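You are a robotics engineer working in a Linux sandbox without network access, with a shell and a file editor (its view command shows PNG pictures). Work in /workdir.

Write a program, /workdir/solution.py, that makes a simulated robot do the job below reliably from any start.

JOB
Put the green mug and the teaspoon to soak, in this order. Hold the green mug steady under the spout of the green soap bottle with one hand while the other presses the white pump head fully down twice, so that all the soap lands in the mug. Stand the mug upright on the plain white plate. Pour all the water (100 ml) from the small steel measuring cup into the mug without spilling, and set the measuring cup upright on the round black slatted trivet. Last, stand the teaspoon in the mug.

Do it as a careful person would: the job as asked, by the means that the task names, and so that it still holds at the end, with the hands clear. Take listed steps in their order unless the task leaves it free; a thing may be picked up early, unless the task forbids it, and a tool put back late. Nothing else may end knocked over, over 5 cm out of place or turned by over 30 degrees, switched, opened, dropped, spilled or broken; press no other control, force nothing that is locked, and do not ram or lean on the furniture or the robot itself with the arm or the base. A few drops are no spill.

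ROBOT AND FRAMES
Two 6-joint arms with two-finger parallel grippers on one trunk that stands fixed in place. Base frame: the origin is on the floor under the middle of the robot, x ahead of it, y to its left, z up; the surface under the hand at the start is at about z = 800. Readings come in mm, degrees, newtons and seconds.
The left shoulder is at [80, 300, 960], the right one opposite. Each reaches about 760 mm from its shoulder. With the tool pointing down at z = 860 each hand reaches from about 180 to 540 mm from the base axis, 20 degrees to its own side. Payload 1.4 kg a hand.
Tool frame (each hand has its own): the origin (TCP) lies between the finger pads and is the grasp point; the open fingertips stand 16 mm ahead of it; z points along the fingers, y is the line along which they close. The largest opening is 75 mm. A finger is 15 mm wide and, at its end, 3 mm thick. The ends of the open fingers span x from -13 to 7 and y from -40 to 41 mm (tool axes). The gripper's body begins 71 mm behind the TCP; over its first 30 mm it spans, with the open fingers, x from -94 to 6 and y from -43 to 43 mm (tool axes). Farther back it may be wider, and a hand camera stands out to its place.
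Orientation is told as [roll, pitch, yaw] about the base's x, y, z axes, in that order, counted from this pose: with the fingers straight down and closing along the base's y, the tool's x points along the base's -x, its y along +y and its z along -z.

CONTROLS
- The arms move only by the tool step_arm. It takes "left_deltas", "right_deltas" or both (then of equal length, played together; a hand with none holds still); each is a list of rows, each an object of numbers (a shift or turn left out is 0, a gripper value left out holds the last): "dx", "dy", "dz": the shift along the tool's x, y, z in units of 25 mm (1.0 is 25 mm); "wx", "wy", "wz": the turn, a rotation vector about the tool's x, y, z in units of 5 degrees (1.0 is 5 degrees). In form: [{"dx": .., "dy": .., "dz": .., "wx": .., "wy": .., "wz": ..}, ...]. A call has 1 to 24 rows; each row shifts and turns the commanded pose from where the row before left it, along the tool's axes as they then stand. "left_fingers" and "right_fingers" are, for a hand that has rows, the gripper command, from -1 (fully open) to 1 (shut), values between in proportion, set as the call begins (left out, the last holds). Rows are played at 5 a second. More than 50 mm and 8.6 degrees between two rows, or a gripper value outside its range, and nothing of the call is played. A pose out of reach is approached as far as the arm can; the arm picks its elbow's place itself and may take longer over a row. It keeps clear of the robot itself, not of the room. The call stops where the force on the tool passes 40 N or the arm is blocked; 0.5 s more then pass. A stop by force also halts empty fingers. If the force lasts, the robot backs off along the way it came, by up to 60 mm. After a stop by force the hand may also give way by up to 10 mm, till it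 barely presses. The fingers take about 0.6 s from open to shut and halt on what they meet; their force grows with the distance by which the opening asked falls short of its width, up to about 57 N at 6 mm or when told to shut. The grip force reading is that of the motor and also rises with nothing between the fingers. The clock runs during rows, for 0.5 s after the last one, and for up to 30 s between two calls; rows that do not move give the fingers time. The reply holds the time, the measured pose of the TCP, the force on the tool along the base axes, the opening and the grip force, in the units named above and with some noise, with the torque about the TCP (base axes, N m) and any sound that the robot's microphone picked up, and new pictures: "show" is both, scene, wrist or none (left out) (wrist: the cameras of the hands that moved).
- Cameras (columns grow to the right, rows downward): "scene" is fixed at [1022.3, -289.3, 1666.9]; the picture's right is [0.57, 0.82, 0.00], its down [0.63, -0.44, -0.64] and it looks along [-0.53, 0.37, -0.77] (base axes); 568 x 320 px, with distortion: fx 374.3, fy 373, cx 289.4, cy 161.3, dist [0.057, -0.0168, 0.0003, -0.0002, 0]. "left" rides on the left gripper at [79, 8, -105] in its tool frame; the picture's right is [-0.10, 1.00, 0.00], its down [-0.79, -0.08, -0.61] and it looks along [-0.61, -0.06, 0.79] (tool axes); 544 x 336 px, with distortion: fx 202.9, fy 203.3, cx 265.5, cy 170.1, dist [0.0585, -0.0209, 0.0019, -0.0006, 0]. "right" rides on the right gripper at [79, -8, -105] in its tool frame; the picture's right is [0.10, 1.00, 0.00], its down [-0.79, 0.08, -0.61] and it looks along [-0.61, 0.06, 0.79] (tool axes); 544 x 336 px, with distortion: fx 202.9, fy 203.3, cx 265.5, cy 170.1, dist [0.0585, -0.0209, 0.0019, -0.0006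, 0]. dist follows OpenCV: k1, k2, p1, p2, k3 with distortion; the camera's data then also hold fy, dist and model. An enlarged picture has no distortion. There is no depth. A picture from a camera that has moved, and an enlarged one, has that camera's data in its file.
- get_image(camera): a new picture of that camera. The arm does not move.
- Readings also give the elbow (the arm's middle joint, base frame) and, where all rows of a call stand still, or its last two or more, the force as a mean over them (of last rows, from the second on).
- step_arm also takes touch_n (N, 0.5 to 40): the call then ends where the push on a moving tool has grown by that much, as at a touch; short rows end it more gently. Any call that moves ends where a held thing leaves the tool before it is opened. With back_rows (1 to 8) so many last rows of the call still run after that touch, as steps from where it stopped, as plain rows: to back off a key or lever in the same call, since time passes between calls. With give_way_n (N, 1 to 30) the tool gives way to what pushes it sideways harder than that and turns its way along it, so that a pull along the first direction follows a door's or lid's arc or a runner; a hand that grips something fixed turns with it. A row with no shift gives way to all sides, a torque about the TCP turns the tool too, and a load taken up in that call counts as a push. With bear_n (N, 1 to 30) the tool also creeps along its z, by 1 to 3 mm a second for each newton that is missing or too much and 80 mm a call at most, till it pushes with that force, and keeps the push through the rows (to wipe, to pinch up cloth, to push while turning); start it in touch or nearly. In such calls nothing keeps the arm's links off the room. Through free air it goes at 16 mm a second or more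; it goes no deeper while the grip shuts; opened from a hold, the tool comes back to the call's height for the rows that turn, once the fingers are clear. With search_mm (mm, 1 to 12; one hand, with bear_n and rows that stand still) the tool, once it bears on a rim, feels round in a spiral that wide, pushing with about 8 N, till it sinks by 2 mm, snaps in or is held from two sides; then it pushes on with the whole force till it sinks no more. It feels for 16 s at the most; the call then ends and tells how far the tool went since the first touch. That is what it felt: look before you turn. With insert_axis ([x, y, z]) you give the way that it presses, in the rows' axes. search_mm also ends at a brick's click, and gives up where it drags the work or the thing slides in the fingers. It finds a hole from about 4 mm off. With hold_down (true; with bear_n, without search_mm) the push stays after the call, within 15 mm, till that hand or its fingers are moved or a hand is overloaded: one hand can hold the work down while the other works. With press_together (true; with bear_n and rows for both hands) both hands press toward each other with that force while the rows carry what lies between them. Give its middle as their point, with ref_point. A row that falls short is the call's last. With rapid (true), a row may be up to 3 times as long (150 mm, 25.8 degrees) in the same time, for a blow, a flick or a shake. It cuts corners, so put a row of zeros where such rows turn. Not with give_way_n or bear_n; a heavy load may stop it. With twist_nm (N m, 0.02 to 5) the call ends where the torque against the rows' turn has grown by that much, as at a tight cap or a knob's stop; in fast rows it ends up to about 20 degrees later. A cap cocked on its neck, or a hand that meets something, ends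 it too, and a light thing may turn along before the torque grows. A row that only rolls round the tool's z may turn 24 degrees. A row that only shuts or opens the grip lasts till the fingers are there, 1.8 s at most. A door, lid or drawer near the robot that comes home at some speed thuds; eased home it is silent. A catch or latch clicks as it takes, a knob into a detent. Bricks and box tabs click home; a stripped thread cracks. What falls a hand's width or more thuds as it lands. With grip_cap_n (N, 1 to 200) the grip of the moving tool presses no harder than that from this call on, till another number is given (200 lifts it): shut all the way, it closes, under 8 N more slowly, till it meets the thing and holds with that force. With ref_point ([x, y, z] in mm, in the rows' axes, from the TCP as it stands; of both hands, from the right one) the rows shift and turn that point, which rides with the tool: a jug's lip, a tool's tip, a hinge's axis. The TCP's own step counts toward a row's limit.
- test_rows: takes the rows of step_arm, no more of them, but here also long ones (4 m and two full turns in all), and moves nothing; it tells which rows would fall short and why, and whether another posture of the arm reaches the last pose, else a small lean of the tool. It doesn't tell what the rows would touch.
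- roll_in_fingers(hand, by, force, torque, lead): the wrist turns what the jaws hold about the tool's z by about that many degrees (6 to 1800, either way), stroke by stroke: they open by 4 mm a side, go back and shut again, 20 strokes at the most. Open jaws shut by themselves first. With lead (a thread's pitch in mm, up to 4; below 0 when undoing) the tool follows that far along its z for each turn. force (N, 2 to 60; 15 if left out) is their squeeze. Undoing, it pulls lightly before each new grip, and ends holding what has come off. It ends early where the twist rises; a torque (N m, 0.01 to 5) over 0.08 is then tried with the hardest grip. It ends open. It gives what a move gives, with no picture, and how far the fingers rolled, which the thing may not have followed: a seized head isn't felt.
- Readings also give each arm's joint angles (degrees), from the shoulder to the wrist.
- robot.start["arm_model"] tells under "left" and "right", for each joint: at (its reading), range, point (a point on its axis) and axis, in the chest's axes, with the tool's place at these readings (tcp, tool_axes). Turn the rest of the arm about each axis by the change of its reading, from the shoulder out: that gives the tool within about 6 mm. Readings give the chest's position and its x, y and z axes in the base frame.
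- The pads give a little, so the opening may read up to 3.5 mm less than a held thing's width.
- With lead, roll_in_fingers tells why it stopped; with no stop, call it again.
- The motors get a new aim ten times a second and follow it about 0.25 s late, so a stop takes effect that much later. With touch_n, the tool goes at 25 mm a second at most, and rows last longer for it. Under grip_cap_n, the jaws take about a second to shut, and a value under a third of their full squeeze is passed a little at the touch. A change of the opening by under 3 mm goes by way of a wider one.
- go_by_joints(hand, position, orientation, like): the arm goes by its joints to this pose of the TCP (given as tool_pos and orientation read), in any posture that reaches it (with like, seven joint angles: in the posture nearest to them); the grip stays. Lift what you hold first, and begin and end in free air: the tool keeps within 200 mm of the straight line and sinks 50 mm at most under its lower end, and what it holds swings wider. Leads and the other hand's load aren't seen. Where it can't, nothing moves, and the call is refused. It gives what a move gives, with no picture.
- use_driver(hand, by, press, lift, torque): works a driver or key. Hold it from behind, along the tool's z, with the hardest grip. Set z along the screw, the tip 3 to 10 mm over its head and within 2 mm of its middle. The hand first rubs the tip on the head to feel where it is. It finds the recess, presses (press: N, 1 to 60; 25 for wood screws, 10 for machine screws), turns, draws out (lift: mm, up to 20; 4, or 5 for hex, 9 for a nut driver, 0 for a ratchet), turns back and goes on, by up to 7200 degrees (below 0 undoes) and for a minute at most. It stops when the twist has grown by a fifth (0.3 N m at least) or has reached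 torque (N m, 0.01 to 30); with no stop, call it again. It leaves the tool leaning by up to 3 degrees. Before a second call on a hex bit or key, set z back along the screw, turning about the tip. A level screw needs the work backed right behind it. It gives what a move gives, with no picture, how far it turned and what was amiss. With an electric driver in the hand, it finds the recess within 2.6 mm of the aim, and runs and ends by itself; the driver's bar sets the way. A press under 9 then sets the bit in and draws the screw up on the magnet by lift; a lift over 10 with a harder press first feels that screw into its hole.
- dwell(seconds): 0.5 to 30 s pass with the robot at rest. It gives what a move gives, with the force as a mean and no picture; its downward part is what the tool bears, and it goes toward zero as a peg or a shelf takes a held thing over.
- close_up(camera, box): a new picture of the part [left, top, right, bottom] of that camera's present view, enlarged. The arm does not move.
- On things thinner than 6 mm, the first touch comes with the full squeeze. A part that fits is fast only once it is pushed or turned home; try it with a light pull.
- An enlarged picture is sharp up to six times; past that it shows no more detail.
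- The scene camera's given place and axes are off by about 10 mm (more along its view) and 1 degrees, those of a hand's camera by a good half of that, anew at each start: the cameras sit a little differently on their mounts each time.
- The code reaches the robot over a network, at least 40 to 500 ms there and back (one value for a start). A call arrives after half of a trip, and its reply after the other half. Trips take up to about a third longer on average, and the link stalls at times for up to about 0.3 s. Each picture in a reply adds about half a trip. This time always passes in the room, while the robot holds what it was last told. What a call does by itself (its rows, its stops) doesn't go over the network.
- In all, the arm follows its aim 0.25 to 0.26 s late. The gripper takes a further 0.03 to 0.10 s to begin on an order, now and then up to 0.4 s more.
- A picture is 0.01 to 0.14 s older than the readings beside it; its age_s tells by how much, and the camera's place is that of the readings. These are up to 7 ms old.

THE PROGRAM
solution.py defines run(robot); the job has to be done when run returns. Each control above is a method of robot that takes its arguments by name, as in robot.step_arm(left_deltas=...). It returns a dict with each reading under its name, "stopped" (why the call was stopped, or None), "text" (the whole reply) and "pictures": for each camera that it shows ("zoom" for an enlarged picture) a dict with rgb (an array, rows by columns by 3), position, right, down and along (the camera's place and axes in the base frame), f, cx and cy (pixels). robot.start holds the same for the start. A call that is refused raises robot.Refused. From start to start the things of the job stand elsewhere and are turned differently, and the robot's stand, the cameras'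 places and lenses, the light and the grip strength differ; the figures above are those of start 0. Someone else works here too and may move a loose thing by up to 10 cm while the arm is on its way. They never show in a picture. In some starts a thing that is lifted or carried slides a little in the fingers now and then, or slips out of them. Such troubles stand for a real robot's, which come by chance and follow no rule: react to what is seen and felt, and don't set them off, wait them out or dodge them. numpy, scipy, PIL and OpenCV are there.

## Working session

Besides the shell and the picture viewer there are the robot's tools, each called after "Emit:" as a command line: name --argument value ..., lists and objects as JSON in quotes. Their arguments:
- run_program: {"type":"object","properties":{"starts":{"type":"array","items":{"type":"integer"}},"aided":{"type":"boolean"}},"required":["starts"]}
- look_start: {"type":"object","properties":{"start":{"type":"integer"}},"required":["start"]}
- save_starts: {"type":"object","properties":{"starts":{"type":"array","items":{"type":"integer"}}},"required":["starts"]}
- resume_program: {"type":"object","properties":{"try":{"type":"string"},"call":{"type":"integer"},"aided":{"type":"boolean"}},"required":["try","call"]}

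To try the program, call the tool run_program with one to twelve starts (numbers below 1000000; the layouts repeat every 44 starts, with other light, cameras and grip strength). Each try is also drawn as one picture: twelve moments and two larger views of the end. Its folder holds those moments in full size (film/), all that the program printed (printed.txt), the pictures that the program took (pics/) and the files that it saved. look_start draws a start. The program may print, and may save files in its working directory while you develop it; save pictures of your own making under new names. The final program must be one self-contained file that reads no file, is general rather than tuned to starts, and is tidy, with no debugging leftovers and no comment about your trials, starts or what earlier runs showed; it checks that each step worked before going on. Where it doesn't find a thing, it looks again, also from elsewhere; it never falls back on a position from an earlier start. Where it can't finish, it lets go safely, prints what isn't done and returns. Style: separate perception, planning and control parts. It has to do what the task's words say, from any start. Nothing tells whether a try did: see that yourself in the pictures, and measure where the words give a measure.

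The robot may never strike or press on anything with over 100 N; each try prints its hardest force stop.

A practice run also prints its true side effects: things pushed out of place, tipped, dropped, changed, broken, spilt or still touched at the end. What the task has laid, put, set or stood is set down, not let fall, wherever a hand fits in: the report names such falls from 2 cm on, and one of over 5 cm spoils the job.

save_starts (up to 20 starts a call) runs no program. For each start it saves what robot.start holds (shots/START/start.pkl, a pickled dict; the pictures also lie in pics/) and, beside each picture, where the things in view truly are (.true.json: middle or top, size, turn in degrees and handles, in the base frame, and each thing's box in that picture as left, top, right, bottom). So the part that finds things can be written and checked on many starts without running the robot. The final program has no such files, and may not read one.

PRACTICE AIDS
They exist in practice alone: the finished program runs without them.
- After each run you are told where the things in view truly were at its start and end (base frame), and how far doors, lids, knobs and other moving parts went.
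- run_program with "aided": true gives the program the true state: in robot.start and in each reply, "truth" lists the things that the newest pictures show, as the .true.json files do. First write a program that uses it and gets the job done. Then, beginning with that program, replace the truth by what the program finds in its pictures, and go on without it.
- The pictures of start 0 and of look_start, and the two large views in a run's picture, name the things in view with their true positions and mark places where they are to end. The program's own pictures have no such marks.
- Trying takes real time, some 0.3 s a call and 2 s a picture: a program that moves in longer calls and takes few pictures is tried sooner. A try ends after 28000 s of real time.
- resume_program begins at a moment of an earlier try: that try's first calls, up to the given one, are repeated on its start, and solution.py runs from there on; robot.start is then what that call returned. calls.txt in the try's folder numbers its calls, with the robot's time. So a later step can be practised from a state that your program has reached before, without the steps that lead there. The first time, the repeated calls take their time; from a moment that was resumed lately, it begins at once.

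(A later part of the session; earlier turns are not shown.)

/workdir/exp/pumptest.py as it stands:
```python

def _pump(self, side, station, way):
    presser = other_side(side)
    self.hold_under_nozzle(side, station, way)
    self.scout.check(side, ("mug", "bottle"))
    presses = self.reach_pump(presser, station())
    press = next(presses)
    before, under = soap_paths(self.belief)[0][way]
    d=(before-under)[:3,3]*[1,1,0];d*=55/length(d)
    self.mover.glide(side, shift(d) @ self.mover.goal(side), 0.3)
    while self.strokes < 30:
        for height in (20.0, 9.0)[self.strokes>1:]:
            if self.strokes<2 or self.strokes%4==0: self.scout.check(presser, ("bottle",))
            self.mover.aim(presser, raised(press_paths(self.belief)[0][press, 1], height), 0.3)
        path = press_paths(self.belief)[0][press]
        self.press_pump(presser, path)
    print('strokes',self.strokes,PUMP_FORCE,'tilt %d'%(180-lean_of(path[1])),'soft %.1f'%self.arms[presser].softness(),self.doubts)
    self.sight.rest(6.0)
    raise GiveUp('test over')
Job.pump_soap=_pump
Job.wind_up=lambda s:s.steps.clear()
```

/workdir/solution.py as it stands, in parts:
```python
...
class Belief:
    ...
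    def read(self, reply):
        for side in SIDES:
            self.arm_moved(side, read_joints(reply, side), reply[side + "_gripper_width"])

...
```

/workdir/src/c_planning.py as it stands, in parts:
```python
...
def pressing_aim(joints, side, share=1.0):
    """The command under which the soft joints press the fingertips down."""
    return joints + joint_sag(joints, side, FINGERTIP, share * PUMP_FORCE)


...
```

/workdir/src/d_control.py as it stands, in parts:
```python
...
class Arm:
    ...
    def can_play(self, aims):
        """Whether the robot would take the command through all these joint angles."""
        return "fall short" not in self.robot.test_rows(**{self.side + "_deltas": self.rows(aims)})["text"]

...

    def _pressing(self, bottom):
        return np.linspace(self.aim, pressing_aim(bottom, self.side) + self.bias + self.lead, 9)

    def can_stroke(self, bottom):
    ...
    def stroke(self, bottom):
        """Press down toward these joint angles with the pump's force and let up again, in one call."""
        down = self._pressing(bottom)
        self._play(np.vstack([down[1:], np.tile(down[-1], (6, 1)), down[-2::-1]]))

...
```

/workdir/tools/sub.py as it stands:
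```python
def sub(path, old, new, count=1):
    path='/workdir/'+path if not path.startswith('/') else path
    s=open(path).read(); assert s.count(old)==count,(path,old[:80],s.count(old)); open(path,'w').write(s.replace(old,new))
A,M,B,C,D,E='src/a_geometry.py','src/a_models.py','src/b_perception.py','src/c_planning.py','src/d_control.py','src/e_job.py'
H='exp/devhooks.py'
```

```bash
cd /workdir; PYTHONPATH=tools:$PYTHONPATH python3 - <<'E'
from sub import *
sub(D,'''    def _pressing(self, bottom):
        return np.linspace(self.aim, pressing_aim(bottom, self.side) + self.bias + self.lead, 9)
''','''    def _pressing(self, bottom, share=1.0):
        return np.linspace(self.aim, pressing_aim(bottom, self.side, share) + self.bias + self.lead, 10)
''')
sub(D,'''        """Press down toward these joint angles with the pump's force and let up again, in one call."""
        down = self._pressing(bottom)
''','''        """Press down toward these joint angles and let up again in one call, with as much force to spare as there is room for."""
        firmer = (self._pressing(bottom, share) for share in (1.3, 1.2, 1.1))
        down = next((down for down in firmer if self.can_play(down[1:])), self._pressing(bottom))
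''')
E
sed -n '1,/^class Table/p' src/b_perception.py
```

```text
from a_models import *  # dev-only

# ======================================================================================
# PERCEPTION: outlines of the things, matched to pictures and fused in one belief
# ======================================================================================

# A mark is a point of a thing with what a picture should show there. Its columns: point (3),
# tangent (3), radius of the tube whose outline it lies on (signed), cue, weight.
EDGE, GREEN, NOT_GREEN, DARK, PLAIN, BUSY = range(6)


def marks(points, count, radius=0.0, cue=EDGE, weight=1.0):
    """Marks along a line; with a radius, along both outlines of a tube round it."""
    cuts = spaced(points, 2 * count + 1)
    tangents = np.diff(cuts[::2], axis=0)
    rows = np.c_[cuts[1::2], tangents / length(tangents)[:, None]]
    return np.vstack([np.c_[rows, np.tile([offset, cue, weight], (count, 1))] for offset in {radius, -radius}])


def upright(bottom, top):
    return [(0, 0, bottom), (0, 0, top)]


def both_sides(points, count, **options):
    return [marks(np.asarray(points) * [1, sign, 1], count, **options) for sign in (1, -1)]


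CUP_HANDLE_SIDE = np.array([(43, 7.3, 50.4), (85, 8.3, 50.4), (114, 9.8, 50.2), (122, 7.6, 50.3), (125.5, 2, 50.3)])
SPOON_BOWL_SIDE = np.array([(-23, 0, 9), (-21, 5.4, 9), (-14, 11, 8.5), (-4, 14, 8.4), (5, 14.6, 8.3), (13, 13, 8.4), (21.5, 6, 8.7)])

# For each thing: the marks that look alike from every side, and those that tell how it is turned.
MARKS = {
    "mug": ([marks(arc(37.4, 94.6), 28), marks(arc(37, 1.7), 20, weight=0.7), marks(upright(8, 90), 7, 38.4),
             *[marks(arc(35.5, z), 12, cue=GREEN) for z in (20, 47, 75)], marks(arc(18, 95), 6, cue=NOT_GREEN, weight=2)],
            [marks(MUG_HANDLE, 10, 5.7), marks(MUG_HANDLE[1:-1], 8, cue=GREEN, weight=1.5)]),
    "cup": ([marks(arc(38.8, 52), 32), marks(upright(8, 48), 3, 36.8, weight=0.4), marks(arc(36.4, 0.5), 16, weight=0.3),
             marks(arc(20, 52), 6, cue=NOT_GREEN), marks(upright(15, 35), 3, 55, PLAIN, 0.4)],
            both_sides(CUP_HANDLE_SIDE, 10)),
    "spoon": ([marks(arc(6, 8), 5, cue=BUSY), marks(arc(42, 0), 8, cue=PLAIN, weight=0.5)],
              [*both_sides(SPOON_BOWL_SIDE, 10), marks(SPOON_HANDLE[:4], 6, 1.7), marks(SPOON_HANDLE[3:], 6, 2.9),
               marks(SPOON_HANDLE[1:], 5, 17, PLAIN, 0.5), marks([(130, -9, 3), (130, 9, 3)], 2, cue=PLAIN)]),
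    "bottle": ([marks(upright(8, 96), 8, 39.3), marks(arc(38.4, 1), 20, weight=0.7), marks(arc(39.2, 100.5), 16, weight=0.3),
                marks(upright(120, 131), 2, 15.5), marks(arc(15, 175.5), 10, weight=0.5),
                *[marks(arc(r, z), 8, cue=GREEN) for r, z in ((36.5, 17), (36.5, 90), (24, 109), (10, 124))],
                marks(arc(7, 176), 4, cue=NOT_GREEN)],
               [marks([(17, 0, 167.8), (72, 0, 167.8)], 7, 3.0, weight=0.8), marks([(20, 0, 168), (70, 0, 168)], 4, cue=NOT_GREEN),
                *[marks(arc(40, z, -50, 50), 5, weight=0.7) for z in (29.5, 80)],
                *both_sides([(24.6, 31.5, 33), (24.6, 31.5, 75)], 3, weight=0.7),
                *[marks(arc(39, z, -42, 42), 5, cue=NOT_GREEN) for z in (40, 68)], marks(arc(36.5, 54, 70, 290), 12, cue=GREEN)]),
    "plate": ([marks(arc(99.4, 19.2), 48), marks(arc(68, 19), 12, cue=PLAIN), marks(arc(30, 19), 5, cue=PLAIN)], []),
    "trivet": ([marks(arc(90.3, 16), 48), marks(arc(85, 18), 24, cue=DARK), marks(arc(25, 17), 8, cue=NOT_GREEN)], []),
    "roll": ([marks(arc(55.6, 230), 24), marks(arc(20, 229.5), 12), marks(upright(10, 225), 10, 55.5), marks(arc(55.7, 0), 16),
              marks(upright(40, 150), 5, 25, PLAIN)], []),
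    "jug": ([marks(arc(60, 145), 28), marks(upright(10, 70), 4, 52), marks(upright(70, 135), 4, 56.5),
             marks(arc(50, 1), 20), marks(arc(30, 100), 6, cue=NOT_GREEN)], []),
}
# A hand's camera sees the held cup from the side, where its foot and wall tell more than its rim.
HELD_MARKS = {"cup": [marks(arc(36.4, 0.5, -80, 80), 12), marks(upright(4, 44), 4, 36.8, weight=0.7), marks([(39, -6, 43), (39, 6, 43)], 3)]}
CORES = {"mug": (35.0, 4.0, 92.0), "cup": (35.0, 4.0, 49.0), "bottle": (36.0, 4.0, 97.0)}


@dataclass
class Outline:
    marks: np.ndarray
    core: tuple = None

    @classmethod
    def of(cls, name, body=True, turned=True, on_table=True, held=False):
        rows = np.vstack(MARKS[name][0] * body + MARKS[name][1] * turned + HELD_MARKS.get(name, []) * held).astype(np.float32)
        return cls(rows if on_table else rows[rows[:, 7] != PLAIN], CORES.get(name))

    @classmethod
    def of_fingers(cls, opening):
        outer = np.array([(6, 3.1, 12), (6, 5, 0), (6, 8.4, -15), (6, 14.9, -30), (6, 21.2, -45), (6, 24.2, -54)])
        inner = np.array([(-7, 0.2, 14), (-20, 0.7, 2), (-35, 1.8, -14), (-48, 2.6, -29)])
        apart = [0, opening / 2.0, 0]
        return cls(np.vstack(both_sides(outer + apart, 12) + both_sides(inner + apart, 9)).astype(np.float32))

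    def behind_core(self, points, rays):
        """Which points the thing's own body hides."""
        if self.core is None:
            return np.zeros(points.shape[:-1], bool)
        radius, bottom, top = self.core
        x, y, z = np.moveaxis(points, -1, 0)
        dx, dy, dz = np.moveaxis(rays, -1, 0)
        a, b = dx * dx + dy * dy + 1e-6, x * dx + y * dy
        root = np.sqrt(np.maximum(b * b - a * (x * x + y * y - radius ** 2), 0.0))
        dz = np.where(dz == 0, 1e-6, dz)
        low, high = (bottom - z) / dz, (top - z) / dz
        enter = np.maximum(np.maximum((-b - root) / a, np.minimum(low, high)), 0.0)
        return enter < np.minimum((-b + root) / a, np.maximum(low, high))


def camera_pose(picture):
    pose = shift(picture["position"])
    axes = np.stack([picture[axis] for axis in ("right", "down", "along")], -1)
    pose[:3, :3] = Rotation.from_matrix(axes).as_matrix()
    return pose


def pinhole(picture, f, centre, size):
    """The picture as a plain pinhole camera would have taken it, and where it has content."""
    lens = np.array([[picture["f"], 0, picture["cx"]], [0, picture.get("fy", picture["f"]), picture["cy"]], [0, 0, 1]])
    plain = np.array([[f, 0, centre[0]], [0, f, centre[1]], [0, 0, 1]])
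    u, v = cv2.initUndistortRectifyMap(lens, np.asarray(picture.get("dist", np.zeros(5))), None, plain, size, cv2.CV_32FC1)
    height, width = picture["rgb"].shape[:2]
    inset = np.minimum(np.minimum(u, width - 1 - u), np.minimum(v, height - 1 - v))
    return cv2.remap(picture["rgb"], u, v, cv2.INTER_LINEAR, borderMode=cv2.BORDER_REPLICATE), np.maximum(inset, 0.0)


def ramp(values, low, high):
    return np.clip((values - low) / (high - low), 0.0, 1.0)


class View:
    """Pictures from one place, joined and turned into maps of the cues."""

    def __init__(self, camera, pictures):
        self.camera, self.f = camera, float(pictures[0]["f"])
        corners = np.array([(np.array([(0, 0), p["rgb"].shape[1::-1]]) - (p["cx"], p["cy"])) * self.f / p["f"] for p in pictures])
        self.centre = -corners[:, 0].min(0)
        self.size = tuple(int(n) for n in corners[:, 1].max(0) + self.centre)
        total, share = np.zeros(self.size[::-1] + (3,), np.float32), np.zeros(self.size[::-1], np.float32)
        for picture in pictures:
            rgb, inset = pinhole(picture, self.f, self.centre, self.size)
            total += rgb * (inset + 1e-4)[..., None]
            share += inset + 1e-4
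        self.rgb = (total / share[..., None]).astype(np.uint8)
        self.blank = share < 2.5
        self.cover = np.where(self.blank, 0, np.inf).astype(np.float32)
        self._find_cues()

    def _find_cues(self):
        smooth = cv2.GaussianBlur(self.rgb.astype(np.float32), (0, 0), 0.9)
        gx, gy = (cv2.Sobel(smooth, cv2.CV_32F, *order, scale=0.125) for order in ((1, 0), (0, 1)))
        power, doubled = cv2.cartToPolar((gx * gx - gy * gy).mean(-1), 2.0 * (gx * gy).mean(-1))
        slope = np.sqrt(power)
        grain = float(np.clip(np.percentile(slope[::3, ::3], 35), 0.35, 1.2))
        dx, dy = (np.int16(50.0 * part) for part in cv2.polarToCart(slope, doubled / 2.0))
        ridge = cv2.Canny(dx, dy, 90.0 * grain, 140.0 * grain, L2gradient=True) > 0
        strength = (ridge * slope / (slope + 4.0 * grain)).astype(np.float32)
        self._edges, self._blurred = cv2.merge(cv2.polarToCart(strength, doubled)), (None, None)

        red, green, blue = cv2.split(smooth + 6.0)
        bright, dim = np.maximum(np.maximum(red, green), blue), np.minimum(np.minimum(red, green), blue)
        white = np.percentile(bright[::3, ::3], 92)
        greenness = ramp(1.0 - np.maximum(red, blue) / green, 0.08, 0.22)
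        calm = 1.0 - ramp(cv2.blur(slope, (3, 3)), 2.0 + 2.0 * grain, 5.0 + 3.0 * grain)
        plain = calm * ramp(bright / white, 0.33, 0.48) * ramp(dim / bright, 0.7, 0.78)
        cues = [np.ones_like(red), greenness, 1.0 - greenness, 1.0 - ramp(bright / white, 0.6, 0.8), plain, 1.0 - calm]
        self.cues = np.stack([np.uint8(255.0 * cue) for cue in cues], -1)

    def edges(self, blur):
        """Thin edges as vectors of twice their normal's angle, spread over some pixels."""
        blur = 1.5 ** round(np.log(blur) / np.log(1.5))
        if self._blurred[0] != blur:
            self._blurred = blur, cv2.GaussianBlur(self._edges, (0, 0), blur) * np.float32(2.5 * blur)
        return self._blurred[1]

    def pixels(self, points):
        """Pixels of points that are given in the camera's frame."""
        return points[..., :2] * (self.f / np.maximum(points[..., 2:], 10.0)) + self.centre.astype(points.dtype)

    def cells(self, pixels):
        u, v = (np.clip(pixels[..., i] + 0.5, 0, self.size[i] - 1).astype(np.int32) for i in (0, 1))
        return v, u

    def hide(self, parts):
        """Note the convex parts (in the camera's frame) that may stand before a thing."""
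        self.cover.fill(np.inf)
        rim = direction(np.arange(0.0, 360.0, 45.0))
        for part in sorted(parts, key=lambda part: -part[:, 2].mean()):
            part = part[part[:, 2] > 15.0]
            if len(part):
                points = (part[:, None, :3] + (part[:, None, 3:] + 2.0) * rim).reshape(-1, 3)
                hull = cv2.convexHull(np.int32(np.clip(self.pixels(points), -5000, 5000)))
                cv2.fillConvexPoly(self.cover, hull, float(part[:, 2].mean()))
        self.cover[self.blank] = 0.0

    def project(self, outline, poses):
        """Pixels, normals and depths of the marks, and how well each faces the camera: an edge that points at it counts little."""
        poses = poses.astype(np.float32) if len(poses) > 10 else poses
        points, tangents, radii = outline.marks[:, :3], outline.marks[:, 3:6], outline.marks[:, 6:7]
        rays = inverse(poses)[:, None, :3, 3] - points
        across = np.cross(tangents, rays)
        distance = np.sqrt((across * across).sum(-1, keepdims=True)) + 1e-6
        across /= distance
        sine = np.clip(radii / distance, -0.9, 0.9)
        normals = np.sqrt(1.0 - sine * sine) * across + sine * np.cross(across, tangents)
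        points = points + radii * normals
        rotations = np.swapaxes(poses[:, :3, :3], 1, 2)
        inside = points @ rotations + poses[:, None, :3, 3]
        normals = (normals @ rotations)[..., :2]
        normals /= np.sqrt((normals * normals).sum(-1, keepdims=True)) + 1e-9
        broadside = np.maximum(ramp(distance[..., 0] / np.sqrt((rays * rays).sum(-1)), 0.0, 0.5), outline.marks[:, 7] != EDGE)
        return self.pixels(inside), normals, inside[..., 2], broadside * ~outline.behind_core(points, rays)

    def strength(self, cells, normals, blur):
        """How strong an edge with these normals lies at these cells; negative for one that crosses."""
        field, (x, y) = self.edges(blur)[cells], np.moveaxis(normals, -1, 0)
        return np.clip(field[..., 0] * (x * x - y * y) + field[..., 1] * 2.0 * x * y, -0.5, 0.8)

    def judge(self, outline, poses, blur):
        """For each pose: how well what is seen of the thing fits (about 0 to 1), and how much is seen."""
        cue, weights = outline.marks[:, 7].astype(int), outline.marks[:, 8]
        fits, shares = [], []
        for chunk in np.array_split(poses, 1 + len(poses) * len(cue) // 100000):
            pixels, normals, depths, facing = self.project(outline, chunk)
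            cells = self.cells(pixels)
            seen = weights * facing * ((self.cover[cells] > np.maximum(depths, 0.0)) & (depths > 20.0))
            edge, colour = seen * (cue == EDGE), seen * (cue != EDGE)
            fit = (edge * self.strength(cells, normals, blur)).sum(1) / (0.8 * edge.sum(1) + 1.0)
            fits.append(fit - (colour * (1.0 - self.cues[cells + (cue,)] / np.float32(255))).sum(1) / (colour.sum(1) + 1.0))
            shares.append(seen.sum(1) / np.maximum((weights * facing).sum(1), 0.6 * weights.sum()))
        return np.concatenate(fits), np.concatenate(shares)


def evidence(fit, share):
    return share * (fit - 0.15)


@dataclass
class Match:
    """A thing's pose in one view, as a twist from the expected one."""
    step: np.ndarray
    information: np.ndarray
    fit: float
    share: float
    surprise: float


def normal_motion(view, outline, pose, step):
    """The marks at a pose, and how far each moves across its edge for each part of a twist."""
    pixels, normals, depths, facing = view.project(outline, pose @ twist(step + np.vstack([np.zeros(6), 0.01 * np.eye(6)])))
    seen = (facing[0] > 0.0) & (view.cover[view.cells(pixels[0])] > np.maximum(depths[0], 0.0)) & (depths[0] > 20.0)
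    seen &= outline.marks[:, 7] == EDGE
    jacobian = ((pixels[1:] - pixels[0]) * normals[0]).sum(-1).T / 0.01
    return pixels[0][seen], normals[0][seen], depths[0][seen], (outline.marks[:, 8] * facing[0])[seen], jacobian[seen]


def refine(view, outline, pose, prior, step):
    """Pull the outline onto the nearest edges."""
    offsets, information = np.arange(-8.0, 8.5, 0.5), np.zeros((6, 6))
    for width in (3.0, 2.5, 2.0, 1.6, 1.4, 1.4):
        pixels, normals, depths, weights, jacobian = normal_motion(view, outline, pose, step)
        cells = view.cells(pixels[:, None] + offsets[:, None] * normals[:, None])
        pull = np.maximum(view.strength(cells, normals[:, None], 0.7), 0.0) ** 2 * np.exp(-0.5 * (offsets / width) ** 2)
        total = pull.sum(1) + 1e-9
        variance = (0.7 ** 2 + (0.7 * view.f / depths) ** 2) * max(1.0, len(pixels) / 16.0)
        weighted = jacobian.T * (weights * total / (total + 0.3) / variance)
        information = weighted @ jacobian
        step = step + np.linalg.solve(information + prior, weighted @ (pull @ offsets / total) - prior @ step)
    fit, share = view.judge(outline, (pose @ twist(step))[None], 1.5)
    return Match(step, information, float(fit[0]), float(share[0]), float(step @ prior @ step))


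def match(view, outline, pose, spread, rng):
    """The best fit among the poses that a covariance round the expected one allows."""
    root, prior = np.linalg.cholesky(spread), np.linalg.inv(spread)
    jacobian = normal_motion(view, outline, pose, np.zeros(6))[-1]
    doubt = np.sqrt(((jacobian @ root) ** 2).sum(1).mean()) if len(jacobian) else 0.0
    best, scale = np.zeros((1, 6)), 1.3
    while doubt * scale > 1.2:
        count = int(np.clip(60.0 * doubt * scale, 150, 1500))
        tries = np.vstack([best, best[np.arange(count) % len(best)] + scale * rng.standard_normal((count, 6))])
        merit = evidence(*view.judge(outline, pose @ twist(tries @ root.T), np.clip(doubt * scale / 3.5, 1.5, 6.0)))
        best, scale = tries[np.argsort(0.006 * (tries ** 2).sum(1) - merit)[:20]], 0.5 * scale
    found = [refine(view, outline, pose, prior, step) for step in np.vstack([np.zeros(6), best[:3] @ root.T])[:1 + 3 * (len(best) > 1)]]
    return max(found, key=lambda m: evidence(m.fit, m.share) - 0.006 * m.surprise)


class Belief:
    """A Kalman filter over the errors of cameras and arms and over the poses of the things.

    Each block of the state has six numbers. A thing's block is a twist from its anchor, which lies
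    in the base frame or, while the thing is held, in the tool frame of its holder.
    """

    ARM_DOUBT = {"offset": [0.7, 0.7, 0.7, 3.5, 1.5, 1.5], "base": [15, 8, 10, 0.2, 0.2, 0.2],
                 "mount": [4.5, 4.5, 4.5, 0.5, 0.5, 0.5], "slack": [0.12, 0.15, 0.15, 0.25, 0.25, 0.25]}
    MATCH_FLOOR = np.diag(np.square([0.6, 0.6, 0.6, 0.6, 0.6, 1.0]))

    def __init__(self, start):
        doubts = {"scene": [10, 10, 16, 1, 1, 1], **{name: np.ones(6) for name in SOLIDS},
                  **{(side, part): doubt for side in SIDES for part, doubt in self.ARM_DOUBT.items()}}
        self.block = {key: slice(6 * i, 6 * i + 6) for i, key in enumerate(doubts)}
        self.state = np.zeros(6 * len(doubts))
        self.spread = np.diag(np.square(np.concatenate(list(doubts.values()))))
        self.anchor, self.holder = {}, {}
        self.scene = camera_pose(start["pictures"]["scene"])
        self.joints = {side: read_joints(start, side) for side in SIDES}
        self.opening = {side: start[side + "_gripper_width"] for side in SIDES}
        self.mount = {}
        for side in SIDES:
            read = forward(self.joints[side], side)
            self.mount[side] = inverse(read) @ camera_pose(start["pictures"][side])
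            self.tell(lambda x: self.tool(side, x)[..., :3, 3] - read[:3, 3], [6.0, 6.0, 6.0])

    def _part(self, key, x):
        return (self.state if x is None else x)[..., self.block[key]]

    def model_joints(self, side, x=None):
        """The angles at which the links truly stand."""
        return self.joints[side] + self._part((side, "offset"), x) + self._part((side, "slack"), x)

    def base(self, side, x=None):
        return shift(arm_root(side)) @ twist(self._part((side, "base"), x)) @ shift(-arm_root(side))

    def tool(self, side, x=None):
        return self.base(side, x) @ forward(self.model_joints(side, x), side)

    def camera(self, camera, x=None):
        if camera == "scene":
            return self.scene @ twist(self._part("scene", x))
        return self.tool(camera, x) @ self.mount[camera] @ twist(self._part((camera, "mount"), x))

    def local(self, name, x=None):
        """A thing's pose in its holder's tool frame, or in the base frame if it has no holder."""
        return self.anchor[name] @ twist(self._part(name, x))

    def pose(self, name, x=None):
        return self.tool(self.holder[name], x) @ self.local(name, x) if name in self.holder else self.local(name, x)

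    def parts(self, without=()):
        """The convex parts of the arms and of the things."""
        arms = [move_beads(self.base(side), part) for side in SIDES
                for part in arm_parts(self.model_joints(side), side, self.opening[side])]
        return arms + [move_beads(self.pose(name), part) for name in self.anchor if name not in without
                       for part in SOLIDS[name].parts()]

    def _neighbours(self):
        return self.state + np.vstack([np.zeros_like(self.state), 0.01 * np.eye(len(self.state))])

    def linearise(self, function):
        """A pose that depends on the state, and how it twists as the state changes."""
        poses = function(self._neighbours())
        return poses[0], untwist(inverse(poses[0]) @ poses[1:]).T / 0.01

    def doubt(self, function):
        """The standard deviations of a pose that depends on the state."""
        jacobian = self.linearise(function)[1]
        return np.sqrt(np.diag(jacobian @ self.spread @ jacobian.T))

    def _update(self, jacobian, information, pull):
        cross = self.spread @ jacobian.T
        gain = cross @ np.linalg.inv(np.eye(len(pull)) + information @ jacobian @ cross)
        self.state = self.state + gain @ pull
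        spread = self.spread - gain @ information @ cross.T
        self.spread = (spread + spread.T) / 2.0

    def tell(self, function, doubt):
        """Take in that a function of the state is zero, within these standard deviations."""
        values, information = function(self._neighbours()), np.diag(1.0 / np.square(doubt))
        self._update((values[1:] - values[0]).T / 0.01, information, -information @ values[0])

    def absorb(self, jacobian, found):
        """Take in a match of the pose that has this jacobian."""
        pull = (np.linalg.inv(jacobian @ self.spread @ jacobian.T) + found.information) @ found.step
        damping = np.linalg.inv(np.eye(6) + found.information @ self.MATCH_FLOOR)
        self._update(jacobian, damping @ found.information, damping @ pull)

    def loosen(self, key, doubt):
        self.spread[self.block[key], self.block[key]] += np.diag(np.square(doubt))

    def shake(self, name, doubt):
        """A thing may have shifted: on the table, or (in the tool's axes) between the fingers."""
        change, local = np.eye(6), self.local(name)
        if name in self.holder:
            change = untwist(inverse(local) @ twist(0.01 * change) @ local).T / 0.01
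        self.spread[self.block[name], self.block[name]] += change @ np.diag(np.square(doubt)) @ change.T

    def define(self, name, function, doubt, holder=None):
        """Give a thing a new pose, as a function of the state, with some more doubt."""
        self.anchor[name], jacobian = self.linearise(function)
        change = np.eye(len(self.state))
        change[self.block[name]] = jacobian
        self.spread = change @ self.spread @ change.T
        self.state[self.block[name]] = 0.0
        self.loosen(name, doubt)
        self.holder.pop(name, None)
        if holder:
            self.holder[name] = holder

    def place(self, name, pose, doubt, holder=None):
        self.define(name, lambda x: np.tile(pose, (len(x), 1, 1)), doubt, holder)

    def hold(self, name, side, pose, doubt):
        """A hand holds a thing; its pose and the doubt are in the tool's frame."""
        self.place(name, pose, np.full(6, 0.3), side)
        self.shake(name, doubt)

    def forget(self, name):
        self.anchor.pop(name, None)
        self.holder.pop(name, None)

    def read(self, reply):
        for side in SIDES:
            self.arm_moved(side, read_joints(reply, side), reply[side + "_gripper_width"])

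    def arm_moved(self, side, joints, opening):
        """The play in an arm's joints changes as it moves."""
        block, moved = self.block[side, "slack"], np.abs(joints - self.joints[side]).max()
        keep = np.exp(-moved / 40.0) * (1.0 - 0.1 * min(moved, 1.0))
        self.state[block] *= keep
        self.spread[block] *= keep
        self.spread[:, block] *= keep
        self.loosen((side, "slack"), np.sqrt(1.0 - keep ** 2) * np.array(self.ARM_DOUBT["slack"]))
        self.joints[side], self.opening[side] = joints, opening


def shoulder_distance(spots):
    return np.min([length(spots - arm_root(side)[:2]) for side in SIDES], axis=0)


def peaks(spots, merit, apart, count):
    """The best spots that lie some way from each other."""
    order, chosen = np.argsort(-merit), []
    while len(order) and len(chosen) < count:
        chosen.append(order[0])
        order = order[length(spots[order] - spots[order[0]]) > apart]
    return chosen


class Table:
```

```bash
cd /workdir; ls; wc -l src/*.py; cat build.py
```

```text
build.py
exp
pics
runs
shots
solution.py
src
start0
tools
view
   211 src/a_geometry.py
    93 src/a_models.py
   709 src/b_perception.py
   594 src/c_planning.py
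   222 src/d_control.py
   552 src/e_job.py
  2381 total
import sys,re
parts=['a_geometry','a_models','b_perception','c_planning','d_control','e_job']
dev='dev' in sys.argv
out=[]
for p in parts:
    lines=open(f'/workdir/src/{p}.py').read().split('\n')
    lines=[l for l in lines if not ('# dev-only' in l and (l.startswith('from ') or not dev))]
    out.append('\n'.join(lines).strip('\n'))
text='\n\n\n'.join(out)+'\n'
if dev: text+='\n\n'+open('/workdir/exp/devhooks.py').read()
open('/workdir/solution.py','w').write(text)
compile(text,'solution.py','exec');print(len(text.split('\n')),'lines',('DEV' if dev else 'FINAL'))
```

```bash
cd /workdir; python3 build.py final; cat > tools/unused.py <<'E'
import ast,re,sys,collections
src=open('/workdir/solution.py').read()
t=ast.parse(src)
names=collections.Counter()
for n in ast.walk(t):
    if isinstance(n,ast.Name) and isinstance(n.ctx,ast.Load): names[n.id]+=1
    if isinstance(n,ast.Attribute) and isinstance(n.ctx,ast.Load): names[n.attr]+=1
defs=[]
for n in ast.walk(t):
    if isinstance(n,(ast.FunctionDef,ast.ClassDef)): defs.append((n.name,n.lineno))
    if isinstance(n,ast.Name) and isinstance(n.ctx,ast.Store): defs.append((n.id,n.lineno))
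    if isinstance(n,ast.Attribute) and isinstance(n.ctx,ast.Store): defs.append((n.attr,n.lineno))
    if isinstance(n,(ast.Import,ast.ImportFrom)):
        for a in n.names: defs.append(((a.asname or a.name).split('.')[0],n.lineno))
for d,l in defs:
    if names[d]==0 and not d.startswith('__') and d!='_': print('unused',d,l)
# unused args / locals per function
for f in ast.walk(t):
    if isinstance(f,ast.FunctionDef):
        used={n.id for n in ast.walk(f) if isinstance(n,ast.Name) and isinstance(n.ctx,ast.Load)}
        for a in f.args.args+f.args.kwonlyargs:
            if a.arg not in used and a.arg not in('self','cls'): print('arg',f.name,a.arg,f.lineno)
        for n in ast.walk(f):
            if isinstance(n,ast.Name) and isinstance(n.ctx,ast.Store) and n.id not in used and n.id!='_': print('local',f.name,n.id,n.lineno)
E
python3 tools/unused.py; grep -n -i -E "truth|dev-only|debug|start [0-9]|trial|pickle|open\(" solution.py
```

```text
2376 lines FINAL
arg spare_station belief 1407
```

```bash
cd /workdir; grep -n -w "doubt" solution.py; grep -n "spare_station" solution.py; sed -n 1400,1425p solution.py
```

```text
565:    doubt = np.sqrt(((jacobian @ root) ** 2).sum(1).mean()) if len(jacobian) else 0.0
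567:    while doubt * scale > 1.2:
568:        count = int(np.clip(60.0 * doubt * scale, 150, 1500))
570:        merit = evidence(*view.judge(outline, pose @ twist(tries @ root.T), np.clip(doubt * scale / 3.5, 1.5, 6.0)))
589:                  **{(side, part): doubt for side in SIDES for part, doubt in self.ARM_DOUBT.items()}}
643:    def doubt(self, function):
655:    def tell(self, function, doubt):
657:        values, information = function(self._neighbours()), np.diag(1.0 / np.square(doubt))
666:    def loosen(self, key, doubt):
667:        self.spread[self.block[key], self.block[key]] += np.diag(np.square(doubt))
669:    def shake(self, name, doubt):
674:        self.spread[self.block[name], self.block[name]] += change @ np.diag(np.square(doubt)) @ change.T
676:    def define(self, name, function, doubt, holder=None):
677:        """Give a thing a new pose, as a function of the state, with some more doubt."""
683:        self.loosen(name, doubt)
688:    def place(self, name, pose, doubt, holder=None):
689:        self.define(name, lambda x: np.tile(pose, (len(x), 1, 1)), doubt, holder)
691:    def hold(self, name, side, pose, doubt):
692:        """A hand holds a thing; its pose and the doubt are in the tool's frame."""
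694:        self.shake(name, doubt)
920:    def choose_hold(self, views, name, poses, doubt):
924:            belief.hold(name, belief.holder[name], pose, doubt)
927:        belief.hold(name, belief.holder[name], poses[int(np.argmax(merits))], doubt)
2374:    for doubt in job.doubts:
2375:        print(f"In doubt: {doubt}")
1407:def spare_station(belief, space, name):
1585:            totals = taking + self._costs_ahead(name, stations, holds, spare_station(self.belief, spaces["left"], name))[0]
1596:            spare = spare_station(self.belief, space, name)
2193:        for place in (spare_station(self.belief, space, name), origin):
    costs = 0.8 * (length(offsets) / limit) ** 2
    if "spoon" in belief.anchor:
        handle_ends = carry(seats, SOLIDS[name].beads[:, :3].max(0))
        costs += 8.0 * shortfall(length((handle_ends - carry(belief.pose("spoon"), [70.0, 0.0, 0.0]))[:, :2]), 150.0)
    return Station(name, descents(seats), costs, (support,))


def spare_station(belief, space, name):
    """Lay a thing down on bare table, to take it up in another way."""
    spots = space.table.spots()
    room = np.minimum(space.table.room(spots), space.gaps(np.c_[spots, np.full((len(spots), 2), [TABLE_Z + 15.0, 0.0])]) + 15.0)
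    distances = np.array([length(spots - arm_root(side)[:2]) for side in SIDES])
    able = (room > 68.0) & (np.abs(shoulder_distance(spots) - 450.0) < 190.0)
    spots = spots[able][peaks(spots[able], -distances.max(0)[able], 55.0, 9 if name == "mug" else 14)]
    spot, yaw = combinations(range(len(spots)), np.arange(0.0, 360.0, 30.0 if name == "mug" else 15.0))
    seats = standing(*spots[spot.astype(int)].T, yaw)
    if name == "spoon":
        seats = seats @ shift([-50.0, 0, 0])
        seats = seats[space.table.room(carry(seats, np.array([SPOON_TIP, SPOON_HANDLE[-1]]))).min(1) > 35.0]
    return Station(name, descents(seats), np.zeros(len(seats)))


def pouring(mug, angles, heading, lip, swing):
    """Poses of the cup as it tips, with its lip close over the middle of the mug."""
    tip, past_middle = np.radians(np.clip(angles, 0.1, 90.0)), 3.0
    height = MUG_HEIGHT + 9.0 + np.minimum(CUP_HEIGHT * np.cos(tip), (MUG_RADIUS + past_middle) / np.tan(tip))
```

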